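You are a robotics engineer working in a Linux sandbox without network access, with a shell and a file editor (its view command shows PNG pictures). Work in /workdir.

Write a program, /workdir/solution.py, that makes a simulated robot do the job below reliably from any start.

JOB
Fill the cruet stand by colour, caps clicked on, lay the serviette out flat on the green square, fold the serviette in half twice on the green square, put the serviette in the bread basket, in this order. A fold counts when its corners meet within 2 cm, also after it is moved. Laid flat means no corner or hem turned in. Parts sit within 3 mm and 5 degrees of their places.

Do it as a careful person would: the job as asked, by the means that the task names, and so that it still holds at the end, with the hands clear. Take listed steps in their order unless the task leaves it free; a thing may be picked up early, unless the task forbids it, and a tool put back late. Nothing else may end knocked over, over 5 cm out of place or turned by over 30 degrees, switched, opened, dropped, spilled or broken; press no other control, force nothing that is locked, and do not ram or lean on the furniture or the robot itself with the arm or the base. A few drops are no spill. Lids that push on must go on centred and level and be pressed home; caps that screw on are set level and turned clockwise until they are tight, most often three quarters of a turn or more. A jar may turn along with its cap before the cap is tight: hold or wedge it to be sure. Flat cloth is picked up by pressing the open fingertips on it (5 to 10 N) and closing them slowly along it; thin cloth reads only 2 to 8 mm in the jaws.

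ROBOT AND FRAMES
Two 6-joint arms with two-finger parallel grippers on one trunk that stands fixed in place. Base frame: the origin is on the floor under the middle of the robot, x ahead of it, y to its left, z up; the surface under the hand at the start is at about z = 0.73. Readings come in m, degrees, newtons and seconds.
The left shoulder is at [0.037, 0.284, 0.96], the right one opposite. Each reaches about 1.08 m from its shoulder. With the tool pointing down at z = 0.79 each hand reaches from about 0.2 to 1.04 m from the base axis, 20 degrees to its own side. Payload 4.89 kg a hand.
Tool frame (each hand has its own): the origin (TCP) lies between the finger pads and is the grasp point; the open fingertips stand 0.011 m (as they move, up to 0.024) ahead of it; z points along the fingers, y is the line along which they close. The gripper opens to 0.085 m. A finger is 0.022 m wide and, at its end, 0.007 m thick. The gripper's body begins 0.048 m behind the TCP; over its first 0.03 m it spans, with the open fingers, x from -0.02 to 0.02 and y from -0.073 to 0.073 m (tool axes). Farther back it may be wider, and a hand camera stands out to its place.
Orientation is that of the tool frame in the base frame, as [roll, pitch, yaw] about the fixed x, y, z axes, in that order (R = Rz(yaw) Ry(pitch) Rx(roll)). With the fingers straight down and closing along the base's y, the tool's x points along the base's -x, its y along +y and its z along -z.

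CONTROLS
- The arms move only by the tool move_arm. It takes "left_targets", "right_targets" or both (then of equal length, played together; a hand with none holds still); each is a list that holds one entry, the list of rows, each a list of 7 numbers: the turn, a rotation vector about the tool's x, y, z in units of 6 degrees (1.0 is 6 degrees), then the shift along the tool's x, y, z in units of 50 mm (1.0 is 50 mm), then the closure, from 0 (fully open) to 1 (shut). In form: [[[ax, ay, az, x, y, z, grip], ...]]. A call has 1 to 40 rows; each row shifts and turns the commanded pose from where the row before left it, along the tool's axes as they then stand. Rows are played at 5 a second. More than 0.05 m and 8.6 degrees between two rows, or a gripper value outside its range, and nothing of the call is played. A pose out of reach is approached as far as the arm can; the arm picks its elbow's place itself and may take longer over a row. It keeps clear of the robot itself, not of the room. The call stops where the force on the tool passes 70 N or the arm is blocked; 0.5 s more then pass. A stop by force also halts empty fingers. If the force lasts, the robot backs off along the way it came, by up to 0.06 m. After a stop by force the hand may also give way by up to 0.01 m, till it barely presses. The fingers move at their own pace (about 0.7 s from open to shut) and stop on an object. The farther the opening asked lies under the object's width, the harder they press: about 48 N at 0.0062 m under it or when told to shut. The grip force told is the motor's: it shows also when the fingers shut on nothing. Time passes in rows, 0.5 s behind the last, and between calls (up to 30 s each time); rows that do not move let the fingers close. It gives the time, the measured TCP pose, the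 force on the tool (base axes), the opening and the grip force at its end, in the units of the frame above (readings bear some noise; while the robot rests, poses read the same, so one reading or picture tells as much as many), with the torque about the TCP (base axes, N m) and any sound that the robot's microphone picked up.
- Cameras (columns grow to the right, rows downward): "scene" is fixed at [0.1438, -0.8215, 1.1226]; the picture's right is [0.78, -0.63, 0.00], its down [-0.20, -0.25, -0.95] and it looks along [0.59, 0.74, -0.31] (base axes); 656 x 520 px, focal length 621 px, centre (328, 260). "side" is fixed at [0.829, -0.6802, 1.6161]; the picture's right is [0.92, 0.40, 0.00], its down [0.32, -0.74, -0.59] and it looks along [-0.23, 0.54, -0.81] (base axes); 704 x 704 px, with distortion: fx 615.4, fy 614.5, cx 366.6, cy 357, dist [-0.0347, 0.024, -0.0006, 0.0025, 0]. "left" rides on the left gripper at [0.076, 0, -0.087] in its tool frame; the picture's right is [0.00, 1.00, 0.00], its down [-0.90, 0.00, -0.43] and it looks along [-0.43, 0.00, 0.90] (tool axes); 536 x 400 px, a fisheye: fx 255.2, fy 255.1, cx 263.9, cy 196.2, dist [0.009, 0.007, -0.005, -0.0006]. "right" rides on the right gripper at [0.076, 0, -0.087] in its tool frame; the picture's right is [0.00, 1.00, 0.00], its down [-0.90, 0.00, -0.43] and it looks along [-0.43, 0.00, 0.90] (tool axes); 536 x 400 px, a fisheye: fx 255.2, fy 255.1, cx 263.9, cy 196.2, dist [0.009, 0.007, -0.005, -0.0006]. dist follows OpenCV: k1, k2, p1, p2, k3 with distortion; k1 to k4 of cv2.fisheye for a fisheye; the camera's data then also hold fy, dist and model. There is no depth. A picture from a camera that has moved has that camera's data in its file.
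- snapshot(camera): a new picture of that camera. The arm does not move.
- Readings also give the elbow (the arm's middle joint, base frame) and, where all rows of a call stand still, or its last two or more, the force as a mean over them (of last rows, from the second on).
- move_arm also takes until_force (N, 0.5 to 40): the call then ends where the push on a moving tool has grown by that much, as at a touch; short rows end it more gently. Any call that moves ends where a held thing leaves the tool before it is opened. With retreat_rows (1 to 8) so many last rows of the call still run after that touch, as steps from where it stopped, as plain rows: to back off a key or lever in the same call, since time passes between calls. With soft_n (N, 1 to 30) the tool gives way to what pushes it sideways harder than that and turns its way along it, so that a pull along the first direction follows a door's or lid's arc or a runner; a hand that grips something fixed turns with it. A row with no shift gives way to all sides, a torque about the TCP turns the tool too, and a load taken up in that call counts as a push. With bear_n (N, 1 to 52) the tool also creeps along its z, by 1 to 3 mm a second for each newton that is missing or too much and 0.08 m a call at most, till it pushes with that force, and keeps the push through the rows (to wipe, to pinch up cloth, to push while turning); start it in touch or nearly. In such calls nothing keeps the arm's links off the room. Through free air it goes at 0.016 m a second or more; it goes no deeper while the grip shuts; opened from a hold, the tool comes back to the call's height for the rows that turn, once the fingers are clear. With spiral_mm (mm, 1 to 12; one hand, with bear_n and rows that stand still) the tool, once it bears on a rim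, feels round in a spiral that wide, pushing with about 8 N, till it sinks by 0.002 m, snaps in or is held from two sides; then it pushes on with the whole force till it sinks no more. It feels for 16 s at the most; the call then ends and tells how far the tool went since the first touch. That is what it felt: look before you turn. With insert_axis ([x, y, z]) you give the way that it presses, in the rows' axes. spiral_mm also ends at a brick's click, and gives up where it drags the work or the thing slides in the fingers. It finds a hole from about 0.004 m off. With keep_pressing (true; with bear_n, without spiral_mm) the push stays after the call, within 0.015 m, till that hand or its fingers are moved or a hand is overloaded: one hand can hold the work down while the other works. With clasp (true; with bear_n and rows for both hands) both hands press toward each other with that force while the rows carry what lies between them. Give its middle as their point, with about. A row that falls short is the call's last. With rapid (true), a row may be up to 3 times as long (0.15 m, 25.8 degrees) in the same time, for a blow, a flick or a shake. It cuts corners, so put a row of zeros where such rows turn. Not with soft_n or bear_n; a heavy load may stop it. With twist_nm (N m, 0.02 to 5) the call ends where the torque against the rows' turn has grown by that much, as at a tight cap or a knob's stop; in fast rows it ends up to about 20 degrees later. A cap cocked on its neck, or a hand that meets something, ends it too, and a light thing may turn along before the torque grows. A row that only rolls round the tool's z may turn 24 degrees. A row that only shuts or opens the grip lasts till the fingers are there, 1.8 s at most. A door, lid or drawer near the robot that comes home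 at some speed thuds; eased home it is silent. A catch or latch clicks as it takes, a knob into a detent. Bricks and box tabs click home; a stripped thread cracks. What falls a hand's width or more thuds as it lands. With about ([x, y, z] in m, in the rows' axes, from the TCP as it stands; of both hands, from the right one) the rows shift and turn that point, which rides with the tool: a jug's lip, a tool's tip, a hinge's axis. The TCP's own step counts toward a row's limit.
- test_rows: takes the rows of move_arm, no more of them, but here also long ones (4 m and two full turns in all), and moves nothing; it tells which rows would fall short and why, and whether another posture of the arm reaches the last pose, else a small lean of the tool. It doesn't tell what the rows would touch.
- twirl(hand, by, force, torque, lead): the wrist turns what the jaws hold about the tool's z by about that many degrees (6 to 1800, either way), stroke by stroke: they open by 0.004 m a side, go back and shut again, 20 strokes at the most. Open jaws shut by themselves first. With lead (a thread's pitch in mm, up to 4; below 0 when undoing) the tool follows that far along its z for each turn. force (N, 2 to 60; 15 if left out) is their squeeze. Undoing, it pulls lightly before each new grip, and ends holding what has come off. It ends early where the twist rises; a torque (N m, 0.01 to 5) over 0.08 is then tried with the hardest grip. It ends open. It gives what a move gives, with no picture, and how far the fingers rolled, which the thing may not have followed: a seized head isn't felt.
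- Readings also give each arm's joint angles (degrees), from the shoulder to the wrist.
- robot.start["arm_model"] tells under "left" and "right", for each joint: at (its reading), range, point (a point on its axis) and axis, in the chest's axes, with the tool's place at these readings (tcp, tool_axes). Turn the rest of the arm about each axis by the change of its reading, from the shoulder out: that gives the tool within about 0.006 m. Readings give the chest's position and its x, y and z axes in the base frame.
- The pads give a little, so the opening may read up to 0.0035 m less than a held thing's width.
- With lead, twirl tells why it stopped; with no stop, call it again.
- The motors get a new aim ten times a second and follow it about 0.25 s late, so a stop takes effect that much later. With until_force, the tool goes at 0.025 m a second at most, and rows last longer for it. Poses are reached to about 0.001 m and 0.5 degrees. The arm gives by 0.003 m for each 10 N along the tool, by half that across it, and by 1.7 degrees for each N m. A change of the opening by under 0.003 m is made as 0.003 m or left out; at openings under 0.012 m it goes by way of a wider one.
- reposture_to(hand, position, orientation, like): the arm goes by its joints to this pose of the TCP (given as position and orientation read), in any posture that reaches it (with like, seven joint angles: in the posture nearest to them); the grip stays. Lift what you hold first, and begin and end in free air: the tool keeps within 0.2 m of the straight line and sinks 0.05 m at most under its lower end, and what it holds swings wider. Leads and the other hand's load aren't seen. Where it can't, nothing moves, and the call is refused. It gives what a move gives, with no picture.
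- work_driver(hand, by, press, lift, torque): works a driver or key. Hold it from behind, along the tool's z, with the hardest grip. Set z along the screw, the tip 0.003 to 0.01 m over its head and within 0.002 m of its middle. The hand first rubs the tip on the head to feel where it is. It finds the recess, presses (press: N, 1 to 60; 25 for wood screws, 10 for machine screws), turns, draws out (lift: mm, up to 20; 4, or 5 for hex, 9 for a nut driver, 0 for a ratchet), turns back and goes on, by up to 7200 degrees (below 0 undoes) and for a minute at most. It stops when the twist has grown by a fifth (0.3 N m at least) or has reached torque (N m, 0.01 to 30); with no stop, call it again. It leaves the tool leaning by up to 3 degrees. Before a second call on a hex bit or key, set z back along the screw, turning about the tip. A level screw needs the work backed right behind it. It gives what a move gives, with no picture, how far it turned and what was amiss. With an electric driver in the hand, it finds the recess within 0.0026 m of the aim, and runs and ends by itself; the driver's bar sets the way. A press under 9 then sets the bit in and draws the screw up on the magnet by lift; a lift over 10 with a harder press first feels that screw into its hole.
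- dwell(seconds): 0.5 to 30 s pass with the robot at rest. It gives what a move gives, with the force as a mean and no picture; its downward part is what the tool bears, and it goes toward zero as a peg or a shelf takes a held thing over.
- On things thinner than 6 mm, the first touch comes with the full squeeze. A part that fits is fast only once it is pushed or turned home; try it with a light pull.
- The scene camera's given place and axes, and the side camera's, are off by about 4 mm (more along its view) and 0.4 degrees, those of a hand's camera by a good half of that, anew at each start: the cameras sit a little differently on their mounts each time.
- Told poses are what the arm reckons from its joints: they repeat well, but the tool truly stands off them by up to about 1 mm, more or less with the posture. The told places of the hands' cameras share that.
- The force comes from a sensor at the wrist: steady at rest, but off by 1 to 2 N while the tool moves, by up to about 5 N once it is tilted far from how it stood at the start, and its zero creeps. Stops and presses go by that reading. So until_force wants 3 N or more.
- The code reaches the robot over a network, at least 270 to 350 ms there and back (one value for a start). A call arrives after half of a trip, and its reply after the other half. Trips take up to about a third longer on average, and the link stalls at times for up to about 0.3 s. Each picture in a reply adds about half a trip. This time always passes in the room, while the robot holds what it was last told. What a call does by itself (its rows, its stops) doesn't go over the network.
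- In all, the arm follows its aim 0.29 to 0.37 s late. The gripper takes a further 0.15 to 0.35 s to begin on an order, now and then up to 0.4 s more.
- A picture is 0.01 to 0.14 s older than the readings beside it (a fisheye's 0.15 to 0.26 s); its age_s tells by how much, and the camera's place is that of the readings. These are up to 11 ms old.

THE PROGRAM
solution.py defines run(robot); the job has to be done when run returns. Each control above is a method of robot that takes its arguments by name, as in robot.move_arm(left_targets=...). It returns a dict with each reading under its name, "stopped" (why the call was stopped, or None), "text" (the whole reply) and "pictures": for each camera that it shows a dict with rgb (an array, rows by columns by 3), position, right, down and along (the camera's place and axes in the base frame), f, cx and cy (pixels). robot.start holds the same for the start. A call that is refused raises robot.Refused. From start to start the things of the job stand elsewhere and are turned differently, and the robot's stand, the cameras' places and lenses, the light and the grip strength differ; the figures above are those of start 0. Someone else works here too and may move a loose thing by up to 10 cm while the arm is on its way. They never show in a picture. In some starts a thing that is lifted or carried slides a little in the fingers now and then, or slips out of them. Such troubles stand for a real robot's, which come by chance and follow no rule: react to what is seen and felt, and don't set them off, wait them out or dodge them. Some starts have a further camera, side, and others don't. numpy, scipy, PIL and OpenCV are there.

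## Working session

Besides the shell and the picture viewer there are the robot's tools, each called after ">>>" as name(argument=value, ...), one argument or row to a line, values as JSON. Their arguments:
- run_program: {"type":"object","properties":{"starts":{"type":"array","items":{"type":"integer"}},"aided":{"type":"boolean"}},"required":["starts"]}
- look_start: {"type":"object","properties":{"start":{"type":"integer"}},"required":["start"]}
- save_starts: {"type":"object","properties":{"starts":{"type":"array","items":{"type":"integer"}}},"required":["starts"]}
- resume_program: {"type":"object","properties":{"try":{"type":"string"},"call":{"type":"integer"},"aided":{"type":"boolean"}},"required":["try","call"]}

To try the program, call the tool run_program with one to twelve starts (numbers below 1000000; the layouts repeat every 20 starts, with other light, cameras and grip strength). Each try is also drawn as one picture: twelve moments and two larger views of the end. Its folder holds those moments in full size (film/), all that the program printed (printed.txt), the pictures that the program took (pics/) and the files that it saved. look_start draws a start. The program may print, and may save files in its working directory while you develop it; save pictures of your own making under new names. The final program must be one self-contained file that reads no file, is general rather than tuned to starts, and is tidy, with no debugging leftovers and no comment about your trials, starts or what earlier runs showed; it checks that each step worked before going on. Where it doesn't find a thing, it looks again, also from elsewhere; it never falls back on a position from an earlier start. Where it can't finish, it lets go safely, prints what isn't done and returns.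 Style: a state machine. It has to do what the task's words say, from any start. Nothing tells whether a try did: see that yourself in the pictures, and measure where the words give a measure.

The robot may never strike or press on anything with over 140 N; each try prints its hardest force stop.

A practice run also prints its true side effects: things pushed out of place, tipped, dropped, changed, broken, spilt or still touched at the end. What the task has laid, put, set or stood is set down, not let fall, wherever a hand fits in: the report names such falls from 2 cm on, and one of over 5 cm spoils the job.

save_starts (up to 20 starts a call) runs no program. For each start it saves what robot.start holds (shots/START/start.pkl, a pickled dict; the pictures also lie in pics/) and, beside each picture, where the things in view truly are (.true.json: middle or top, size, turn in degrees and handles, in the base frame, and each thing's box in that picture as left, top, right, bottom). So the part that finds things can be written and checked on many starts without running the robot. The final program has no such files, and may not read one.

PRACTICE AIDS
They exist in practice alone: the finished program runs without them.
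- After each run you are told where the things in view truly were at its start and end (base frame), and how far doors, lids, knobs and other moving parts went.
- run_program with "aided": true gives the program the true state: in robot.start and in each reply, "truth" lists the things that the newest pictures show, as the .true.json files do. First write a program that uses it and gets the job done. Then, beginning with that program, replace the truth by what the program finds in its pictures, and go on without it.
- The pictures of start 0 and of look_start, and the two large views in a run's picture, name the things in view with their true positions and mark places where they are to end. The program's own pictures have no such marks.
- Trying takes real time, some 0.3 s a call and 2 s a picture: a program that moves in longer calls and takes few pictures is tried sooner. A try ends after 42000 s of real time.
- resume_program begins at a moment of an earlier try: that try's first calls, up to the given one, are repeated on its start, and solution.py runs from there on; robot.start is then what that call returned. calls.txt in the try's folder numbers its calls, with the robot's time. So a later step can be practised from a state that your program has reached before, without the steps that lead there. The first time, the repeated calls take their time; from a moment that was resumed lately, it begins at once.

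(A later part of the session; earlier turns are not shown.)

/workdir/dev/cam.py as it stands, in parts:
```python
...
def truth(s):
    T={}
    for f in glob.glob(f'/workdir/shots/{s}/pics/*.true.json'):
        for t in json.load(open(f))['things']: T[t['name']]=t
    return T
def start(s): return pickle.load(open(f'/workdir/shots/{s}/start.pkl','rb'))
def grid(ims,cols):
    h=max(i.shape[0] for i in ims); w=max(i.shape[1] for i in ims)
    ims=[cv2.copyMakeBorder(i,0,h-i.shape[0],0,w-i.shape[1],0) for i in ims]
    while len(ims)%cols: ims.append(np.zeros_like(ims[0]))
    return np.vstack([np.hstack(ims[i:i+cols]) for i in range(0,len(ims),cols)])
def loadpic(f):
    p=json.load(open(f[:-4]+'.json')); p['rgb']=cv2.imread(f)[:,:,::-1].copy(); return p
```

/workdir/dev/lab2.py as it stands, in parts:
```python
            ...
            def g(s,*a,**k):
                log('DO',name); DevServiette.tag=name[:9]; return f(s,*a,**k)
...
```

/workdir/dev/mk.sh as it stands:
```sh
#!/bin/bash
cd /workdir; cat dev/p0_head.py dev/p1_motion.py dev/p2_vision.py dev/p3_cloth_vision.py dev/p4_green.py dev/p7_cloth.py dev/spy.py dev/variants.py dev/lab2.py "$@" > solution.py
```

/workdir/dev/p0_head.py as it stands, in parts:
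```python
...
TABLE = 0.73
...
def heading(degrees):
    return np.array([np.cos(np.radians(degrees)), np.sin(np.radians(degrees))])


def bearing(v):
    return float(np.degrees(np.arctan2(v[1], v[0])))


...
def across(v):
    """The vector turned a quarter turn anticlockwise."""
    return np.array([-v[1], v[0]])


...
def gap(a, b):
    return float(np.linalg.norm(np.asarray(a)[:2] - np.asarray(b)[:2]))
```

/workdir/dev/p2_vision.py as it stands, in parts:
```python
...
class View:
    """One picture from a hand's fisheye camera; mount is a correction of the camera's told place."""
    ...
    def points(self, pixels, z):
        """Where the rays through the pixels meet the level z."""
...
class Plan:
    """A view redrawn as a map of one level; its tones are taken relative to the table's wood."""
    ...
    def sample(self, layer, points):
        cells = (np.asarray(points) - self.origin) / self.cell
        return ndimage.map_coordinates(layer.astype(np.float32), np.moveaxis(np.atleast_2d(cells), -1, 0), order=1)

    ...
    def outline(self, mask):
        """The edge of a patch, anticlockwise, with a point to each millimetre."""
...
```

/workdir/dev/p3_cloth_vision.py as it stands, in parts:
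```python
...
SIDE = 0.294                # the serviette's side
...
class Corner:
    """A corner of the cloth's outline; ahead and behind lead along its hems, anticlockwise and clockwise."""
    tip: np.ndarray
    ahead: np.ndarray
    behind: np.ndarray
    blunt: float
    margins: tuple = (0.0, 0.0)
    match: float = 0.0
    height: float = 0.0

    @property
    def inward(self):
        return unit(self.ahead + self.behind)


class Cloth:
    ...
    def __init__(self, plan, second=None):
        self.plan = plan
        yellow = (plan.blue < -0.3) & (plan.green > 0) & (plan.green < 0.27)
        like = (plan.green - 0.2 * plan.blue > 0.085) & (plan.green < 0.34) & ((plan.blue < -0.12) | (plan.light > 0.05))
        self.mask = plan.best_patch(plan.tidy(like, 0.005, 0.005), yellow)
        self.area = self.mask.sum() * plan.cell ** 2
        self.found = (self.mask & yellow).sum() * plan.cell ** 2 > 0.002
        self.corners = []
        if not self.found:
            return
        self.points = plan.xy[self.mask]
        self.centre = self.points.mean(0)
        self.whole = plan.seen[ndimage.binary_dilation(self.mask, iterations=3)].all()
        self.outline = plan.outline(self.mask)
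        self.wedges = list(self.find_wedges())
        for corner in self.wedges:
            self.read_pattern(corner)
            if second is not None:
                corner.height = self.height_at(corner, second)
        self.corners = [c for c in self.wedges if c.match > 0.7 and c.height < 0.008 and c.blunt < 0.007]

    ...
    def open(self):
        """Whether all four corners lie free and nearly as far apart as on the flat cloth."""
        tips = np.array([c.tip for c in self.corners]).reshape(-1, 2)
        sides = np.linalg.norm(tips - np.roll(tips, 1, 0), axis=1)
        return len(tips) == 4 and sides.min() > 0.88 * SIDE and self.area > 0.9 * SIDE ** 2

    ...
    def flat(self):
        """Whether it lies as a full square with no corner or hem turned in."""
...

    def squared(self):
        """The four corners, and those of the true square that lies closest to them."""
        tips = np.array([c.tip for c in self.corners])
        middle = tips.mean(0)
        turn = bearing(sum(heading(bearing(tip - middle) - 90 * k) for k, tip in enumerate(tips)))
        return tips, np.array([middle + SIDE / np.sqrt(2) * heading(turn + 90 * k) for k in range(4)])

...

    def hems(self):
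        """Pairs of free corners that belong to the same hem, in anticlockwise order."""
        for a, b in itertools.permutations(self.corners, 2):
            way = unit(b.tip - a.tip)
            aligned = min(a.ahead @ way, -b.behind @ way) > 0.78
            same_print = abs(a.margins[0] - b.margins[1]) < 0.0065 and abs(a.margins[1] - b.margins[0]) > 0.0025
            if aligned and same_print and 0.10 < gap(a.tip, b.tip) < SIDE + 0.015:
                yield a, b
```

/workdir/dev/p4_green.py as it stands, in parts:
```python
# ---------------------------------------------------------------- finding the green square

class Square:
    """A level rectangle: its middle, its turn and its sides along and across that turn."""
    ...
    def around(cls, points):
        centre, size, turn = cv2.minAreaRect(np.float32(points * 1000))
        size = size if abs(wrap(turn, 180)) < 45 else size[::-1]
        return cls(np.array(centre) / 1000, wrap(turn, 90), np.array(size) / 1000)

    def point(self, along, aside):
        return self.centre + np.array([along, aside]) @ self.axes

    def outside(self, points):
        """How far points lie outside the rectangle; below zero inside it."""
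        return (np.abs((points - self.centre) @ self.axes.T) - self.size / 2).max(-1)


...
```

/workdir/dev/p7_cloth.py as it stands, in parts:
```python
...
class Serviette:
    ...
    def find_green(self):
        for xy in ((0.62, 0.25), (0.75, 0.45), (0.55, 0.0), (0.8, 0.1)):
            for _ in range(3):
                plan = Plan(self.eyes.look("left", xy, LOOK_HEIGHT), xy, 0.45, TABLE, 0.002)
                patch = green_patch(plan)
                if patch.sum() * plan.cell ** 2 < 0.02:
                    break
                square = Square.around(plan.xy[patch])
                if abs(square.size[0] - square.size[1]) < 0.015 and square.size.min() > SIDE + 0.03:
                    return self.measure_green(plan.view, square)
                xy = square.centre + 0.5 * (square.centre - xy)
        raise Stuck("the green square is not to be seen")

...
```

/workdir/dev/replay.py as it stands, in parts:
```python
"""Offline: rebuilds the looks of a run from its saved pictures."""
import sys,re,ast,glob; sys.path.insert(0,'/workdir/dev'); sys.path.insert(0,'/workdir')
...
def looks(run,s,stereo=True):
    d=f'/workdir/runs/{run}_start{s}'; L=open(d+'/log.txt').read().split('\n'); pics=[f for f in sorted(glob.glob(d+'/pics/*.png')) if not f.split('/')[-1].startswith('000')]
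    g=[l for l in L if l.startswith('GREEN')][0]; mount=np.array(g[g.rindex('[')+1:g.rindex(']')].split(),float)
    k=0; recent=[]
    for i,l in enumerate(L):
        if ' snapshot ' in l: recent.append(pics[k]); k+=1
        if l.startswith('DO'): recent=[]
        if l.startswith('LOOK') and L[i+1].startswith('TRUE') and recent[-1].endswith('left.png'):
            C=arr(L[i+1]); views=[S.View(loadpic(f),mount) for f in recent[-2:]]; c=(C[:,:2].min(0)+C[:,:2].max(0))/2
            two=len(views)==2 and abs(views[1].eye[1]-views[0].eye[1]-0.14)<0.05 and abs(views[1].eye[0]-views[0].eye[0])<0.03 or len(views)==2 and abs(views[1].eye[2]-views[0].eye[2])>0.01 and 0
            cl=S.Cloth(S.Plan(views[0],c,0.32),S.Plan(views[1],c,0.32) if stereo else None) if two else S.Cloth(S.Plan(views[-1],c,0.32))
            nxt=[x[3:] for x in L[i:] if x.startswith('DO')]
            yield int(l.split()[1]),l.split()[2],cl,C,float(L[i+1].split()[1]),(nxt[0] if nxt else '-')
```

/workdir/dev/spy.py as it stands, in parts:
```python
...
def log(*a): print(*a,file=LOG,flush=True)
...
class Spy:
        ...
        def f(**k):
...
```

View /tmp/a.png

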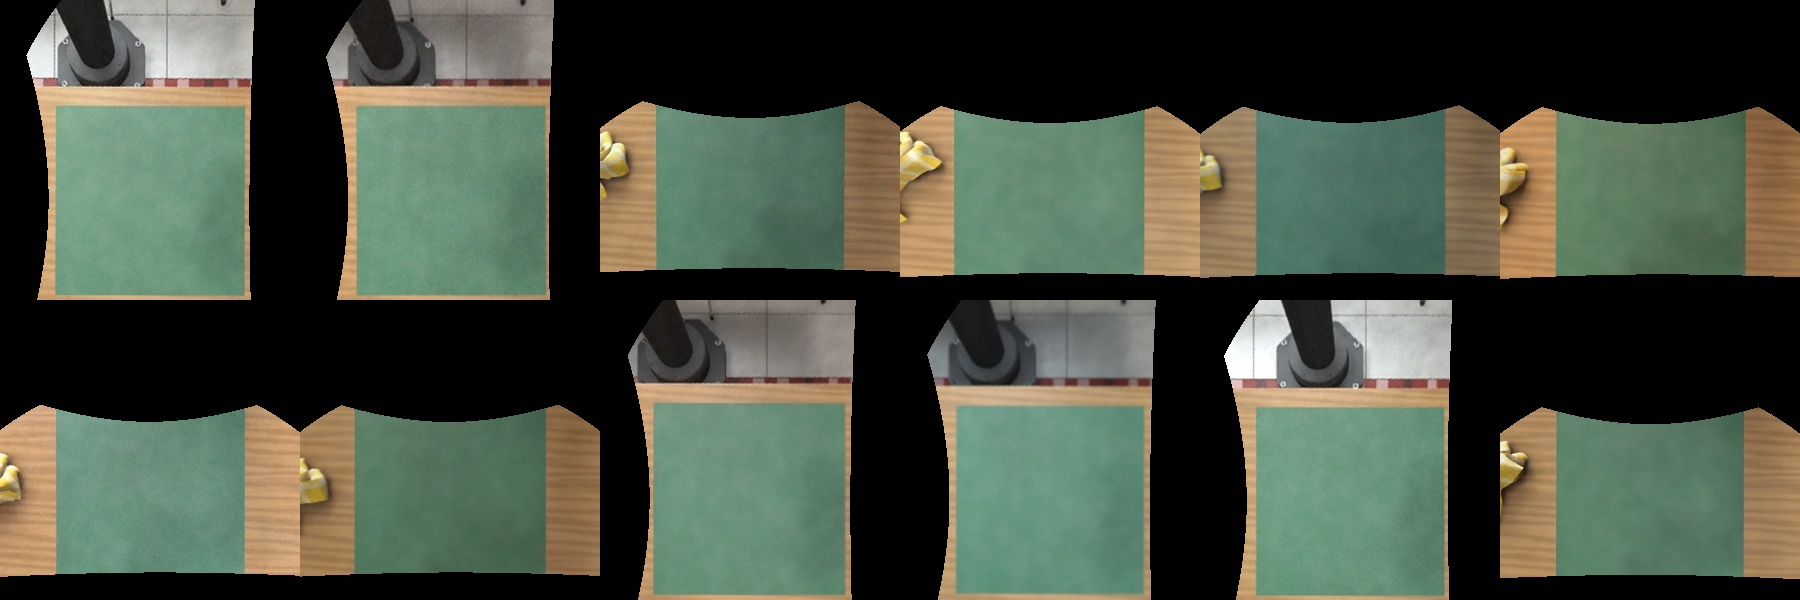

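```bash
cd /workdir; grep -h -B4 -A3 -m1 EDGE runs/016_start{43,77,177}/log.txt | cut -c1-330
```

```text
#33 t535 c69.5 mv   L[0.7403, 0.0352, 0.7835] F[0.1, 0.1, 0.2] w0.0
#34 t544 c70.9 mv   L[0.7411, 0.0344, 0.7574] F[0.0, 0.1, 0.8] w0.0
#35 t560 c72.6 mv {'bear_n': 4}  L[0.7411, 0.0343, 0.755] F[0.2, -0.8, 6.4] w0.0
#36 t631 c78.0 mv {'bear_n': 4}  L[0.3808, 0.2494, 0.755] F[1.1, -0.4, 3.5] w0.0
EDGE 0.3700110539986986 [0.362 0.248 0.722]
#37 t637 c78.0 snapshot {'camera': 'left'} 
#38 t670 c81.3 mv {'bear_n': 4}  L[0.4508, 0.2498, 0.7551] F[-3.1, -0.2, 8.7] w0.0
EDGE [0.421 0.247 0.731]
--
#92 t1276 c191.1 mv {'bear_n': 4}  L[0.9293, 0.1224, 0.8631] F[0.1, -0.2, 0.3] w0.0
#93 t1280 c192.9 mv {'bear_n': 4}  L[0.9294, 0.1223, 0.8574] F[0.0, -0.2, 0.7] w0.0
#94 t1286 c194.7 mv {'bear_n': 4}  L[0.9293, 0.1226, 0.8526] F[0.6, 0.0, 0.2] w0.0
#95 t1297 c198.7 mv {'bear_n': 4}  L[0.6437, 0.1693, 0.8288] F[0.9, -0.1, 0.4] w0.0 left hand out of reach, approached as far as the arm can: row 15 (row 15: joint 6 at its end (1 is at the shoulder); short by 0.006 m and 2.0 degrees)
EDGE 0.3707615718638748 [0.972 0.122 0.731]
#96 t1299 c198.7 snapshot {'camera': 'left'} 
#97 t1304 c200.9 mv {'bear_n': 4}  L[0.6662, 0.168, 0.8238] F[-0.1, -1.0, 0.0] w0.0 left hand out of reach, approached as far as the arm can: row 4 (row 4: joint 6 at its end (1 is at the shoulder); short by 0.008 m and 0.0 degrees)
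EDGE [0.972 0.122 0.731]
--
#91 t1330 c180.2 mv {'bear_n': 4}  L[0.954, 0.1384, 0.8631] F[-0.6, -0.9, -0.1] w0.0
#92 t1337 c182.0 mv {'bear_n': 4}  L[0.9538, 0.1378, 0.8559] F[-0.2, -0.4, -0.5] w0.0
#93 t1344 c183.8 mv {'bear_n': 4}  L[0.9548, 0.138, 0.8485] F[-0.4, -0.7, -0.7] w0.0
#94 t1367 c190.6 mv {'bear_n': 4}  L[0.3847, 0.1958, 0.8017] F[-0.2, -0.8, 0.1] w0.0
EDGE 0.36977526293344226 [0.989 0.138 0.731]
#95 t1371 c190.6 snapshot {'camera': 'left'} 
#96 t1384 c193.9 mv {'bear_n': 4}  L[0.4563, 0.1972, 0.7897] F[-0.2, -1.2, 0.4] w0.0
EDGE [0.989 0.138 0.731]
```

```bash
cd /workdir; grep -A5 'DO tease' runs/014_start20/log.txt | cut -c1-260 | sed -n '1,6p;29,35p'; grep -A6 'DO square_up' runs/014_start{20,13}/log.txt -h | cut -c1-300 | head -14; grep -h -E '^LOOK [0-9]+ (half|quarter|basket)' runs/014_start*/log.txt | cut -c1-90; cat runs/014_start*/log.txt | grep -o 'out of reach.*' | sed 's/[0-9.]\+//g' | sort | uniq -c | sort -rn | head -5 | cut -c1-200
```

```text
DO tease
#16 t137 c33.2 mv   L[0.6816, 0.1275, 0.7574] F[0.7, -0.4, -0.2] w0.0
#17 t165 c35.0 mv {'bear_n': 4}  L[0.6817, 0.1274, 0.7544] F[-2.5, 0.4, 6.6] w0.0
#18 t205 c38.4 mv {'bear_n': 4}  L[0.744, 0.359, 0.7545] F[-0.4, -2.7, 0.6] w0.0
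#19 t213 c39.8 mv   L[0.7429, 0.3596, 0.7921] F[0.1, -1.1, -1.5] w0.0
#20 t225 c43.0 mv   L[0.823, 0.2074, 1.0756] F[0.4, 0.2, -1.2] w0.0853
DO tease
#98 t2152 c215.5 mv   L[0.8144, 0.3615, 0.7642] F[0.4, -0.6, -0.5] w0.0
#99 t2160 c217.3 mv {'bear_n': 4}  L[0.815, 0.3607, 0.7569] F[0.4, -0.6, -0.3] w0.0
#100 t2166 c219.1 mv {'bear_n': 4}  L[0.8151, 0.3606, 0.7547] F[-0.4, -0.5, 4.3] w0.0
#101 t2178 c222.5 mv {'bear_n': 4}  L[0.7877, 0.5985, 0.7548] F[-0.3, -5.2, 5.2] w0.0
#102 t2183 c223.9 mv   L[0.7855, 0.6003, 0.7917] F[0.4, 0.2, -0.7] w0.0
--
DO square_up
#119 t2344 c253.8 test_rows   every row is in reach
#120 t2363 c260.1 mv   L[0.6086, 0.4588, 0.7566] F[0.5, -0.3, -0.2] w0.0 R[0.6988, 0.2296, 0.8014] F[0.2, -0.4, 0.1] w0.0
#121 t2382 c261.9 mv {'bear_n': 4}  L[0.6085, 0.4589, 0.7554] F[-1.2, -1.1, 6.3] w0.0 R[0.6986, 0.2294, 0.7949] F[0.4, -0.3, 0.0] w0.0
#122 t2403 c263.7 mv {'bear_n': 4}  L[0.6086, 0.4589, 0.7555] F[-0.3, -0.9, 2.4] w0.0 R[0.6992, 0.2304, 0.7886] F[1.1, -0.3, 0.0] w0.0
#123 t2421 c265.5 mv {'bear_n': 4}  L[0.6086, 0.4589, 0.7555] F[-0.1, -0.7, 2.5] w0.0 R[0.6987, 0.2303, 0.7816] F[0.9, -0.4, 0.1] w0.0
#124 t2445 c267.7 mv {'bear_n': 4}  L[0.5685, 0.4804, 0.7555] F[1.4, -1.8, 4.1] w0.0 R[0.59, 0.2368, 0.7743] F[0.4, -0.1, 0.3] w0.0
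--
DO square_up
#51 t1122 c111.6 test_rows   every row is in reach
#52 t1144 c117.8 mv   L[0.8192, 0.2858, 0.7578] F[-0.4, 0.1, 0.8] w0.0 R[0.5537, 0.2721, 0.7605] F[-1.3, 0.2, 1.2] w0.0
#53 t1167 c119.5 mv {'bear_n': 4}  L[0.8193, 0.2858, 0.7539] F[-0.4, 0.6, 4.0] w0.0 R[0.5539, 0.2728, 0.7583] F[-1.2, -0.7, 3.2] w0.0
#54 t1202 c122.1 mv {'bear_n': 4}  L[0.8317, 0.434, 0.754] F[0.3, -0.8, 4.2] w0.0 R[0.5634, 0.425, 0.7602] F[-0.7, 0.2, 0.3] w0.0
#55 t1218 c123.4 mv   L[0.8314, 0.4343, 0.7914] F[0.0, 0.0, -0.5] w0.0 R[0.5637, 0.4254, 0.7991] F[-0.1, -0.5, 0.1] w0.0
LOOK 7 half A0.0446 4 2 open False flat False box [0.298 0.148] -0.003 0.004 [([0.552, 0.1
LOOK 8 quarter A0.0236 1 0 open False flat False box [0.152 0.154] -0.011 0.004 [([0.589, 
LOOK 9 basket A0.0241 2 0 open False flat False box [0.152 0.157] -0.012 0.004 [([0.925, -
LOOK 6 half A0.0477 2 1 open False flat False box [0.3   0.159] -0.013 0.005 [([0.782, 0.2
LOOK 7 quarter A0.0254 1 0 open False flat False box [0.158 0.161] -0.016 0.019 [([0.532, 
LOOK 8 basket A0.0294 0 0 open False flat False box [0.127 0.234] -0.028 0.039 []
LOOK 9 half A0.0453 3 1 open False flat False box [0.301 0.149] -0.004 0.004 [([0.448, 0.0
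LOOK 10 quarter A0.0264 3 2 open False flat False box [0.16  0.168] -0.017 0.014 [([0.491,
LOOK 11 basket A0.0297 1 0 open False flat False box [0.129 0.235] -0.022 0.027 [([0.836, 
LOOK 9 half A0.0451 4 1 open False flat False box [0.3   0.149] -0.003 0.004 [([0.444, 0.1
LOOK 10 quarter A0.0235 1 0 open False flat False box [0.156 0.149] -0.006 0.005 [([0.635,
LOOK 11 basket A0.0240 4 0 open False flat False box [0.153 0.155] -0.006 0.004 [([0.663, 
LOOK 8 half A0.0440 4 1 open False flat False box [0.292 0.15 ] -0.007 0.006 [([0.555, 0.1
LOOK 9 quarter A0.0221 2 0 open False flat False box [0.143 0.154] -0.01 0.006 [([0.732, 0
LOOK 10 basket A0.0253 1 0 open False flat False box [0.152 0.165] -0.014 0.008 [([0.755, 
      7 out of reach, approached as far as the arm can: row  (row : joint  at its end ( is at the shoulder); short by  m and  degrees)
      4 out of reach, approached as far as the arm can: row  (row : joint  at its end ( is at the shoulder); short by  m and  degrees) stops so far: 
      2 out of reach, approached as far as the arm can: row  (row : the arm would meet the other arm; short by  m and  degrees) stops so far: 
      2 out of reach, approached as far as the arm can: row  (row : the arm would meet the other arm; short by  m and  degrees) right hand out of reach, approached as far as the arm can: row  (row : t
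      1 out of reach, approached as far as the arm can: row  (row : the arm would meet the other arm; short by  m and  degrees)
```

```bash
cd /workdir; cat > /tmp/t2.py <<'EOF'
import sys; sys.path.insert(0,'/workdir/dev')
from replay import *
tiles=[]
for s in (13,14,16,18,21):
    d=f'/workdir/runs/014_start{s}'; pics=[f for f in sorted(glob.glob(d+'/pics/*right.png')) if not f.split('/')[-1].startswith('000')]
    B=truth(s%20)['basket']; c=np.array(B['top'][:2])
    v=S.View(loadpic(pics[0])); pl=S.Plan(v,c,0.24,0.765,0.0015); im=np.clip(pl.rgb*pl.seen[...,None],0,255).astype(np.uint8)[:,:,::-1]
    sm=lambda t:cv2.GaussianBlur(t,(0,0),2)
    t=np.clip(np.dstack([sm(pl.blue)*400+128,sm(pl.green)*600+128,sm(pl.light)*150+128]),0,255).astype(np.uint8)
    tiles+= [np.vstack([im,t])]
    for name,q in(('floor',c),('rim',c+[0.098,0]),('rim',c+[0,0.101]),('wall',c+[0,0.088])): print(s,name,[round(float(pl.sample(sm(t),q)[0]),2) for t in(pl.green,pl.blue,pl.light)],end=' ')
    print()
print(B)
cv2.imwrite('/tmp/a.png',grid(tiles,5))
EOF
python3 /tmp/t2.py
```

```text
13 floor [0.03, -0.1, 0.11] 13 rim [0.06, -0.0, 0.26] 13 rim [0.01, -0.05, -0.37] 13 wall [-0.01, -0.09, -0.51] 
14 floor [0.03, -0.11, 0.08] 14 rim [0.02, -0.01, -0.19] 14 rim [0.02, 0.03, -0.09] 14 wall [-0.01, -0.06, -0.65] 
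16 floor [0.03, -0.1, 0.07] 16 rim [0.05, 0.01, 0.14] 16 rim [0.04, -0.0, -0.39] 16 wall [0.01, -0.1, -0.31] 
18 floor [0.02, -0.11, 0.07] 18 rim [0.04, 0.0, -0.08] 18 rim [0.02, -0.03, -0.42] 18 wall [-0.0, -0.09, -0.4] 
21 floor [0.02, -0.1, 0.08] 21 rim [0.03, 0.02, -0.25] 21 rim [0.03, -0.02, -0.25] 21 wall [0.01, -0.08, -0.47] 
{'name': 'basket', 'top': [0.853, -0.37, 0.734], 'size': [0.202, 0.192], 'yaw': -90.0}
```

View /tmp/a.png

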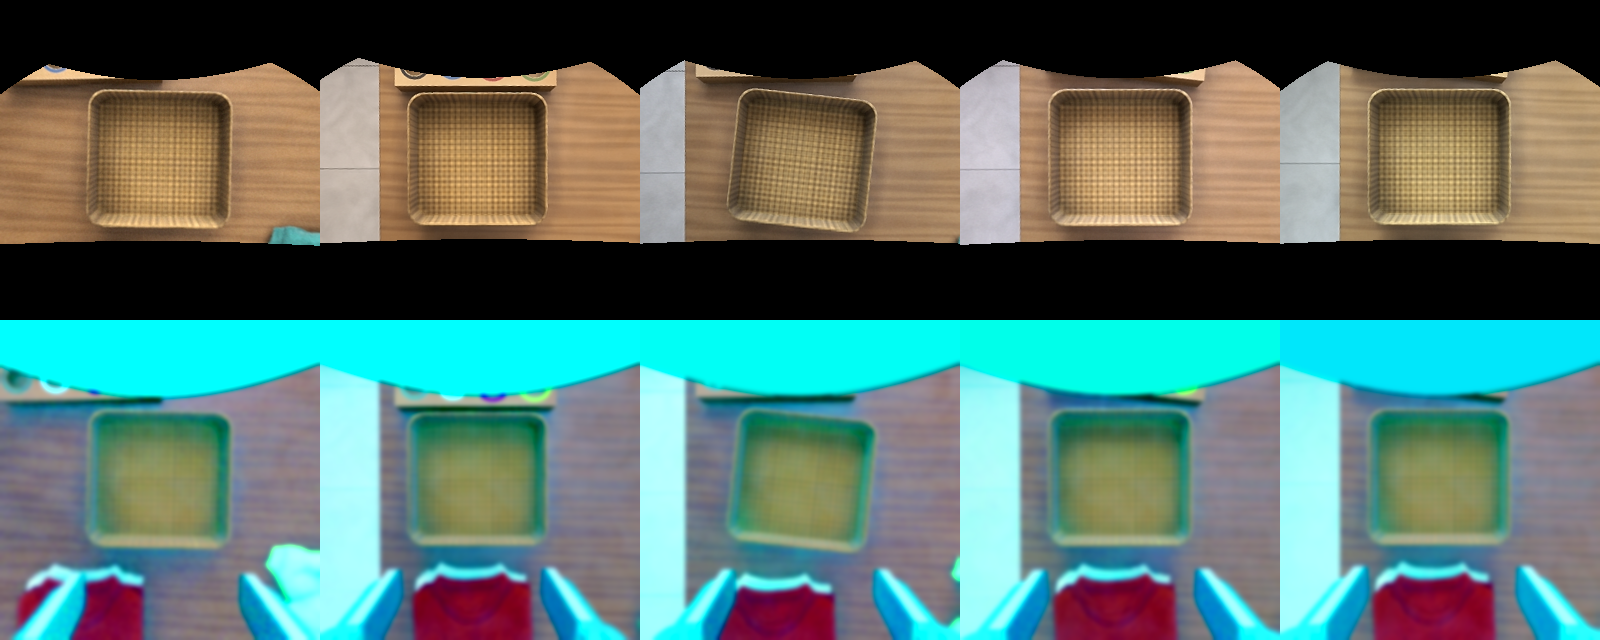

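```bash
cd /workdir/dev; cp p7_cloth.py old2_p7.py; cp p3_cloth_vision.py old2_p3.py
python3 - <<'EOF'
import re
s=open('p3_cloth_vision.py').read()
s=s.replace("c.height < 0.008 and c.blunt < 0.007]","c.height < 0.008 and c.blunt < 0.0105]")
a=s.index("    @property\n    def flat(self):"); b=s.index("    def squared(self):")
s=s[:a]+'''    def flat(self, within):
        """Whether it lies as a full square with no corner or hem turned in."""
        if not self.open:
            return False
        tips, ideal = self.squared()
        square = Square(ideal.mean(0), bearing(ideal[1] - ideal[0]), (SIDE, SIDE))
        return (self.area > 0.98 * SIDE ** 2 and np.linalg.norm(tips - ideal, axis=1).max() < within
                and square.outside(self.outline).min() > -within)

    def dog_ear(self):
        """On a cloth that is all but flat: a spot just behind a corner that is folded away, and the way out from it."""
        box = Square.around(self.outline)
        if self.area > 0.96 * SIDE ** 2 and np.abs(box.size - SIDE).max() < 0.025:
            for out in (heading(box.turn + 45 + 90 * quarter) for quarter in range(4)):
                stump = self.outline[np.argmax(self.outline @ out)]
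                if all(gap(corner.tip, stump) > 0.03 for corner in self.corners):
                    return self.points[(stump - self.points) @ out < 0.03].mean(0) - 0.02 * out, out
        return None

'''+s[b:]
s=s.replace('''            same_print = abs(a.margins[0] - b.margins[1]) < 0.0065 and abs(a.margins[1] - b.margins[0]) > 0.0025
''','''            same_print = abs(a.margins[0] - b.margins[1]) < 0.0065
''')
s=s.replace('''    def hems(self):''','''    def folded(self, layers):
        """Whether the outline is the clean rectangle of two or four layers whose edges meet."""
        box = self.box()
        off = box.outside(self.outline)
        narrow, long = sorted(box.size)
        if layers == 2:
            return 0.138 < narrow < 0.155 and 0.285 < long < 0.308 and -0.009 < off.min() and off.max() < 0.007
        return 0.136 < narrow and long < 0.16 and -0.013 < off.min() and off.max() < 0.009

    def hems(self):''')
open('p3_cloth_vision.py','w').write(s)
s=open('p4_green.py').read()
s=s.replace("# ---------------------------------------------------------------- finding the green square\n","# ---------------------------------------------------------------- finding the green square and the basket\n\nBASKET = 0.203              # the side of the basket's rim\nRIM = TABLE + 0.04\n\n")
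s=s.rstrip('\n')+'''


def wood_before(view, square):
    """How far the table reaches on from the square's middle towards the robot."""
    plan = Plan(view, square.centre, 0.4, TABLE, 0.002)
    runs = square.size[0] / 2 + np.arange(0.008, 0.2, 0.001)
    lines = np.array([[square.point(-run, aside) for run in runs] for aside in np.linspace(-0.1, 0.1, 21)])
    wood = (np.abs(plan.sample(plan.green, lines)) < 0.08) & (np.abs(plan.sample(plan.blue, lines)) < 0.12)
    return runs[np.argmin(wood.mean(0) > 0.5)]


def basket_rim(view, around):
    """The square of thin bright lines that is the basket's rim, or None."""
    plan = Plan(view, around, 0.36, RIM, 0.002)
    ridge = np.clip(plan.light - cv2.GaussianBlur(plan.light, (0, 0), 3), -0.03, 0.1) * plan.seen
    ridge = cv2.dilate(ridge.astype(np.float32), np.ones((3, 3)))
    offsets = plan.cell * (np.moveaxis(np.indices((141, 141)), 0, -1) - 70)
    best, found = 0.04, None
    for turn in np.arange(-45, 45, 1.5):
        sides = []
        for out in (heading(turn + 90 * quarter) for quarter in range(4)):
            side = np.exp(-((offsets @ out - BASKET / 2) / 0.003) ** 2) * (np.abs(offsets @ across(out)) < 0.4 * BASKET)
            sides.append(cv2.filter2D(ridge, -1, side / side.sum(), borderType=cv2.BORDER_CONSTANT))
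        score = (np.min(sides, 0) + np.mean(sides, 0)) / 2
        if score.max() > best:
            best, found = score.max(), Square(plan.xy.reshape(-1, 2)[score.argmax()], turn, (BASKET, BASKET))
    basket_rim.best = best
    return found

'''
open('p4_green.py','w').write(s)
EOF
cd ..; dev/mk.sh dev/lab3.py; cat > /tmp/t2.py <<'EOF'
import sys,time; sys.path.insert(0,'/workdir/dev')
from replay import *
for s in (13,14,16,18,21):
    d=f'/workdir/runs/014_start{s}'; pics=[f for f in sorted(glob.glob(d+'/pics/*right.png')) if not f.split('/')[-1].startswith('000')]
    B=truth(s%20)['basket']; c=np.array(B['top'][:2])
    for f in pics[:2]:
        t=time.time(); b=S.basket_rim(S.View(loadpic(f)),c+[0.03,0.05]); print(s,(b.centre-c).round(3),b.turn,B['yaw']+90,round(S.basket_rim.best,3),round(time.time()-t,1))
for s in range(20):
    T=truth(s); B=T['basket']; c=np.array(B['top'][:2]); st=start(s); G=np.array(T['green square']['top'][:2])
    b=S.basket_rim(S.View(st['pictures']['right']),c); sc=S.basket_rim.best; S.basket_rim(S.View(st['pictures']['left']),G)
    print(s,'rel green',(c-G).round(2),b and ((b.centre-c).round(3),b.turn-B['yaw']-90),round(sc,3),'none',round(S.basket_rim.best,3))
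for s in range(12,24):
    d=f'/workdir/runs/014_start{s}'; L=open(d+'/log.txt').read().split('\n'); pics=[f for f in sorted(glob.glob(d+'/pics/*.png')) if not f.split('/')[-1].startswith('000')]
    k=[i for i,l in enumerate(L) if l.startswith('GREEN')][0]; n=sum(' snapshot ' in l for l in L[:k]); g=L[k]; mount=np.array(g[g.rindex('[')+1:g.rindex(']')].split(),float)
    G=S.Square(truth(s%20)['green square']['top'][:2],0,(0.38,0.38)); print(s,[round(S.wood_before(S.View(loadpic(pics[n-j]),mount),G),3) for j in(1,3)],end=' ')
EOF
python3 /tmp/t2.py
```

```text
13 [-0.015 -0.001] -1.5 -1.0 0.077 1.2
13 [-0.017  0.001] -1.5 -1.0 0.074 1.2
14 [-0.011 -0.003] 0.0 0.0 0.096 1.2
14 [-0.009 -0.003] 0.0 0.0 0.072 1.2
16 [-0.013  0.005] -6.0 -6.0 0.088 1.2
16 [-0.013  0.023] -3.0 -6.0 0.073 1.2
18 [-0.015 -0.049] -1.5 0.0 0.082 1.1
18 [-0.017  0.001] 0.0 0.0 0.078 1.1
21 [-0.017 -0.001] 0.0 0.0 0.086 1.1
21 [-0.017 -0.001] 0.0 0.0 0.088 1.2
0 rel green [ 0.15 -0.67] (array([-0.249, -0.035]), -4.5) 0.054 none 0.045
1 rel green [ 0.15 -0.67] None 0.04 none 0.04
2 rel green [ 0.15 -0.67] None 0.04 none 0.04
3 rel green [ 0.15 -0.67] (array([-0.087, -0.003]), 0.0) 0.07 none 0.04
4 rel green [ 0.15 -0.67] (array([-0.199, -0.075]), 4.5) 0.069 none 0.04
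5 rel green [ 0.15 -0.67] None 0.04 none 0.056
6 rel green [ 0.15 -0.68] None 0.04 none 0.04
7 rel green [ 0.15 -0.67] None 0.04 none 0.04
8 rel green [ 0.15 -0.67] (array([-0.243, -0.021]), -4.5) 0.049 none 0.04
9 rel green [ 0.15 -0.67] None 0.04 none 0.04
10 rel green [ 0.15 -0.68] None 0.04 none 0.055
11 rel green [ 0.15 -0.67] None 0.04 none 0.04
12 rel green [ 0.15 -0.67] None 0.04 none 0.054
13 rel green [ 0.15 -0.56] None 0.04 none 0.055
14 rel green [ 0.15 -0.67] (array([-0.257,  0.167]), -34.5) 0.041 none 0.051
15 rel green [ 0.15 -0.67] (array([-0.081, -0.057]), 3.0) 0.076 none 0.04
16 rel green [ 0.14 -0.64] (array([-0.255, -0.089]), 6.0) 0.067 none 0.04
17 rel green [ 0.15 -0.67] (array([-0.245, -0.051]), -1.5) 0.059 none 0.04
18 rel green [ 0.15 -0.67] (array([-0.241,  0.075]), -16.5) 0.054 none 0.041
19 rel green [ 0.14 -0.66] (array([-0.089, -0.003]), 1.5) 0.071 none 0.04
12 [np.float64(0.225), np.float64(0.225)] 13 [np.float64(0.225), np.float64(0.224)] 14 [np.float64(0.226), np.float64(0.226)] 15 [np.float64(0.229), np.float64(0.228)] 16 [np.float64(0.224), np.float64(0.224)] 17 [np.float64(0.225), np.float64(0.225)] 18 [np.float64(0.226), np.float64(0.226)] 19 [np.float64(0.227), np.float64(0.226)] 20 [np.float64(0.226), np.float64(0.225)] 21 [np.float64(0.226), np.float64(0.226)] 22 [np.float64(0.226), np.float64(0.226)] 23 [np.float64(0.225), np.float64(0.225)] 
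```

```bash
cd /workdir/dev; python3 - <<'EOF'
s=open('p4_green.py').read()
a=s.index("def basket_rim(")
s=s[:a]+'''def basket_in(view, around):
    """The square patch of wicker, a little yellower than the table, that is the basket; or None."""
    plan = Plan(view, around, 0.4, RIM, 0.004)
    blue, green = (cv2.GaussianBlur(tone, (0, 0), 1.2) for tone in (plan.blue, plan.green))
    wicker = np.float32(np.clip((green - blue - 0.03) / 0.05, 0, 1) * (green < 0.25) * (green > -0.08) * plan.seen)
    offsets = plan.cell * (np.moveaxis(np.indices((81, 81)), 0, -1) - 40)
    best, found = 0.6, None
    for turn in np.arange(-45, 45, 1.5):
        outside = Square((0, 0), turn, (BASKET, BASKET)).outside(offsets)
        inner, border = np.float32(outside < -0.004), np.float32((outside > 0) & (outside < 0.02))
        score = cv2.filter2D(wicker, -1, inner / inner.sum() - border / border.sum(), borderType=cv2.BORDER_CONSTANT)
        if score.max() > best:
            best, found = score.max(), Square(plan.xy.reshape(-1, 2)[score.argmax()], turn, (BASKET, BASKET))
    basket_in.best = best; basket_in.w=wicker
    return found

'''
s=s.replace("BASKET = 0.203              # the side of the basket's rim","BASKET = 0.2                # the side of the basket's rim")
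open('p4_green.py','w').write(s)
EOF
cd ..; dev/mk.sh dev/lab3.py; cat > /tmp/t2.py <<'EOF'
import sys,time; sys.path.insert(0,'/workdir/dev')
from replay import *
tiles=[]
for s in (13,14,16,18,21):
    d=f'/workdir/runs/014_start{s}'; pics=[f for f in sorted(glob.glob(d+'/pics/*right.png')) if not f.split('/')[-1].startswith('000')]
    B=truth(s%20)['basket']; c=np.array(B['top'][:2])
    for f in pics[:2]:
        t=time.time(); b=S.basket_in(S.View(loadpic(f)),c+[0.03,0.05]); print(s,b and ((b.centre-c).round(3),b.turn-B['yaw']-90),round(S.basket_in.best,2)); tiles.append(S.basket_in.w)
for s in range(20):
    T=truth(s); B=T['basket']; c=np.array(B['top'][:2]); st=start(s); G=np.array(T['green square']['top'][:2])
    b=S.basket_in(S.View(st['pictures']['right']),c); sc=S.basket_in.best; tiles.append(S.basket_in.w); S.basket_in(S.View(st['pictures']['left']),G)
    print(s,b and ((b.centre-c).round(3),b.turn-B['yaw']-90),round(sc,2),round(S.basket_in.best,2),end=' | ')
cv2.imwrite('/tmp/a.png',cv2.resize(grid([np.uint8(t*255) for t in tiles],10),None,fx=0.7,fy=0.7))
EOF
python3 /tmp/t2.py
```

```text
13 (array([0.004, 0.004]), 2.5) 0.88
13 (array([0.   , 0.004]), -0.5) 0.93
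14 (array([0., 0.]), -3.0) 0.8
14 (array([-0.004,  0.016]), -10.5) 0.74
16 (array([0.   , 0.008]), 1.5) 0.86
16 (array([0.   , 0.012]), 0.0) 0.79
18 (array([0.   , 0.004]), -3.0) 0.87
18 (array([-0.004,  0.008]), -3.0) 0.91
21 (array([0.   , 0.004]), -1.5) 0.87
21 (array([-0.004,  0.004]), 1.5) 0.94
0 None 0.6 0.6 | 1 None 0.6 0.6 | 2 None 0.6 0.6 | 3 (array([-0.182,  0.258]), -45.0) 0.67 0.6 | 4 None 0.6 0.6 | 5 None 0.6 0.6 | 6 None 0.6 0.6 | 7 None 0.6 0.6 | 8 None 0.6 0.6 | 9 None 0.6 0.6 | 10 None 0.6 0.6 | 11 None 0.6 0.6 | 12 None 0.6 0.6 | 13 None 0.6 0.6 | 14 (array([-0.238,  0.29 ]), -45.0) 0.65 0.6 | 15 (array([-0.014,  0.002]), 3.0) 0.72 0.6 | 16 (array([-0.19 ,  0.238]), -39.0) 0.6 0.6 | 17 None 0.6 0.6 | 18 (array([-0.198,  0.274]), 31.5) 0.65 0.6 | 19 (array([-0.158,  0.27 ]), -45.0) 0.73 0.6 | 
```

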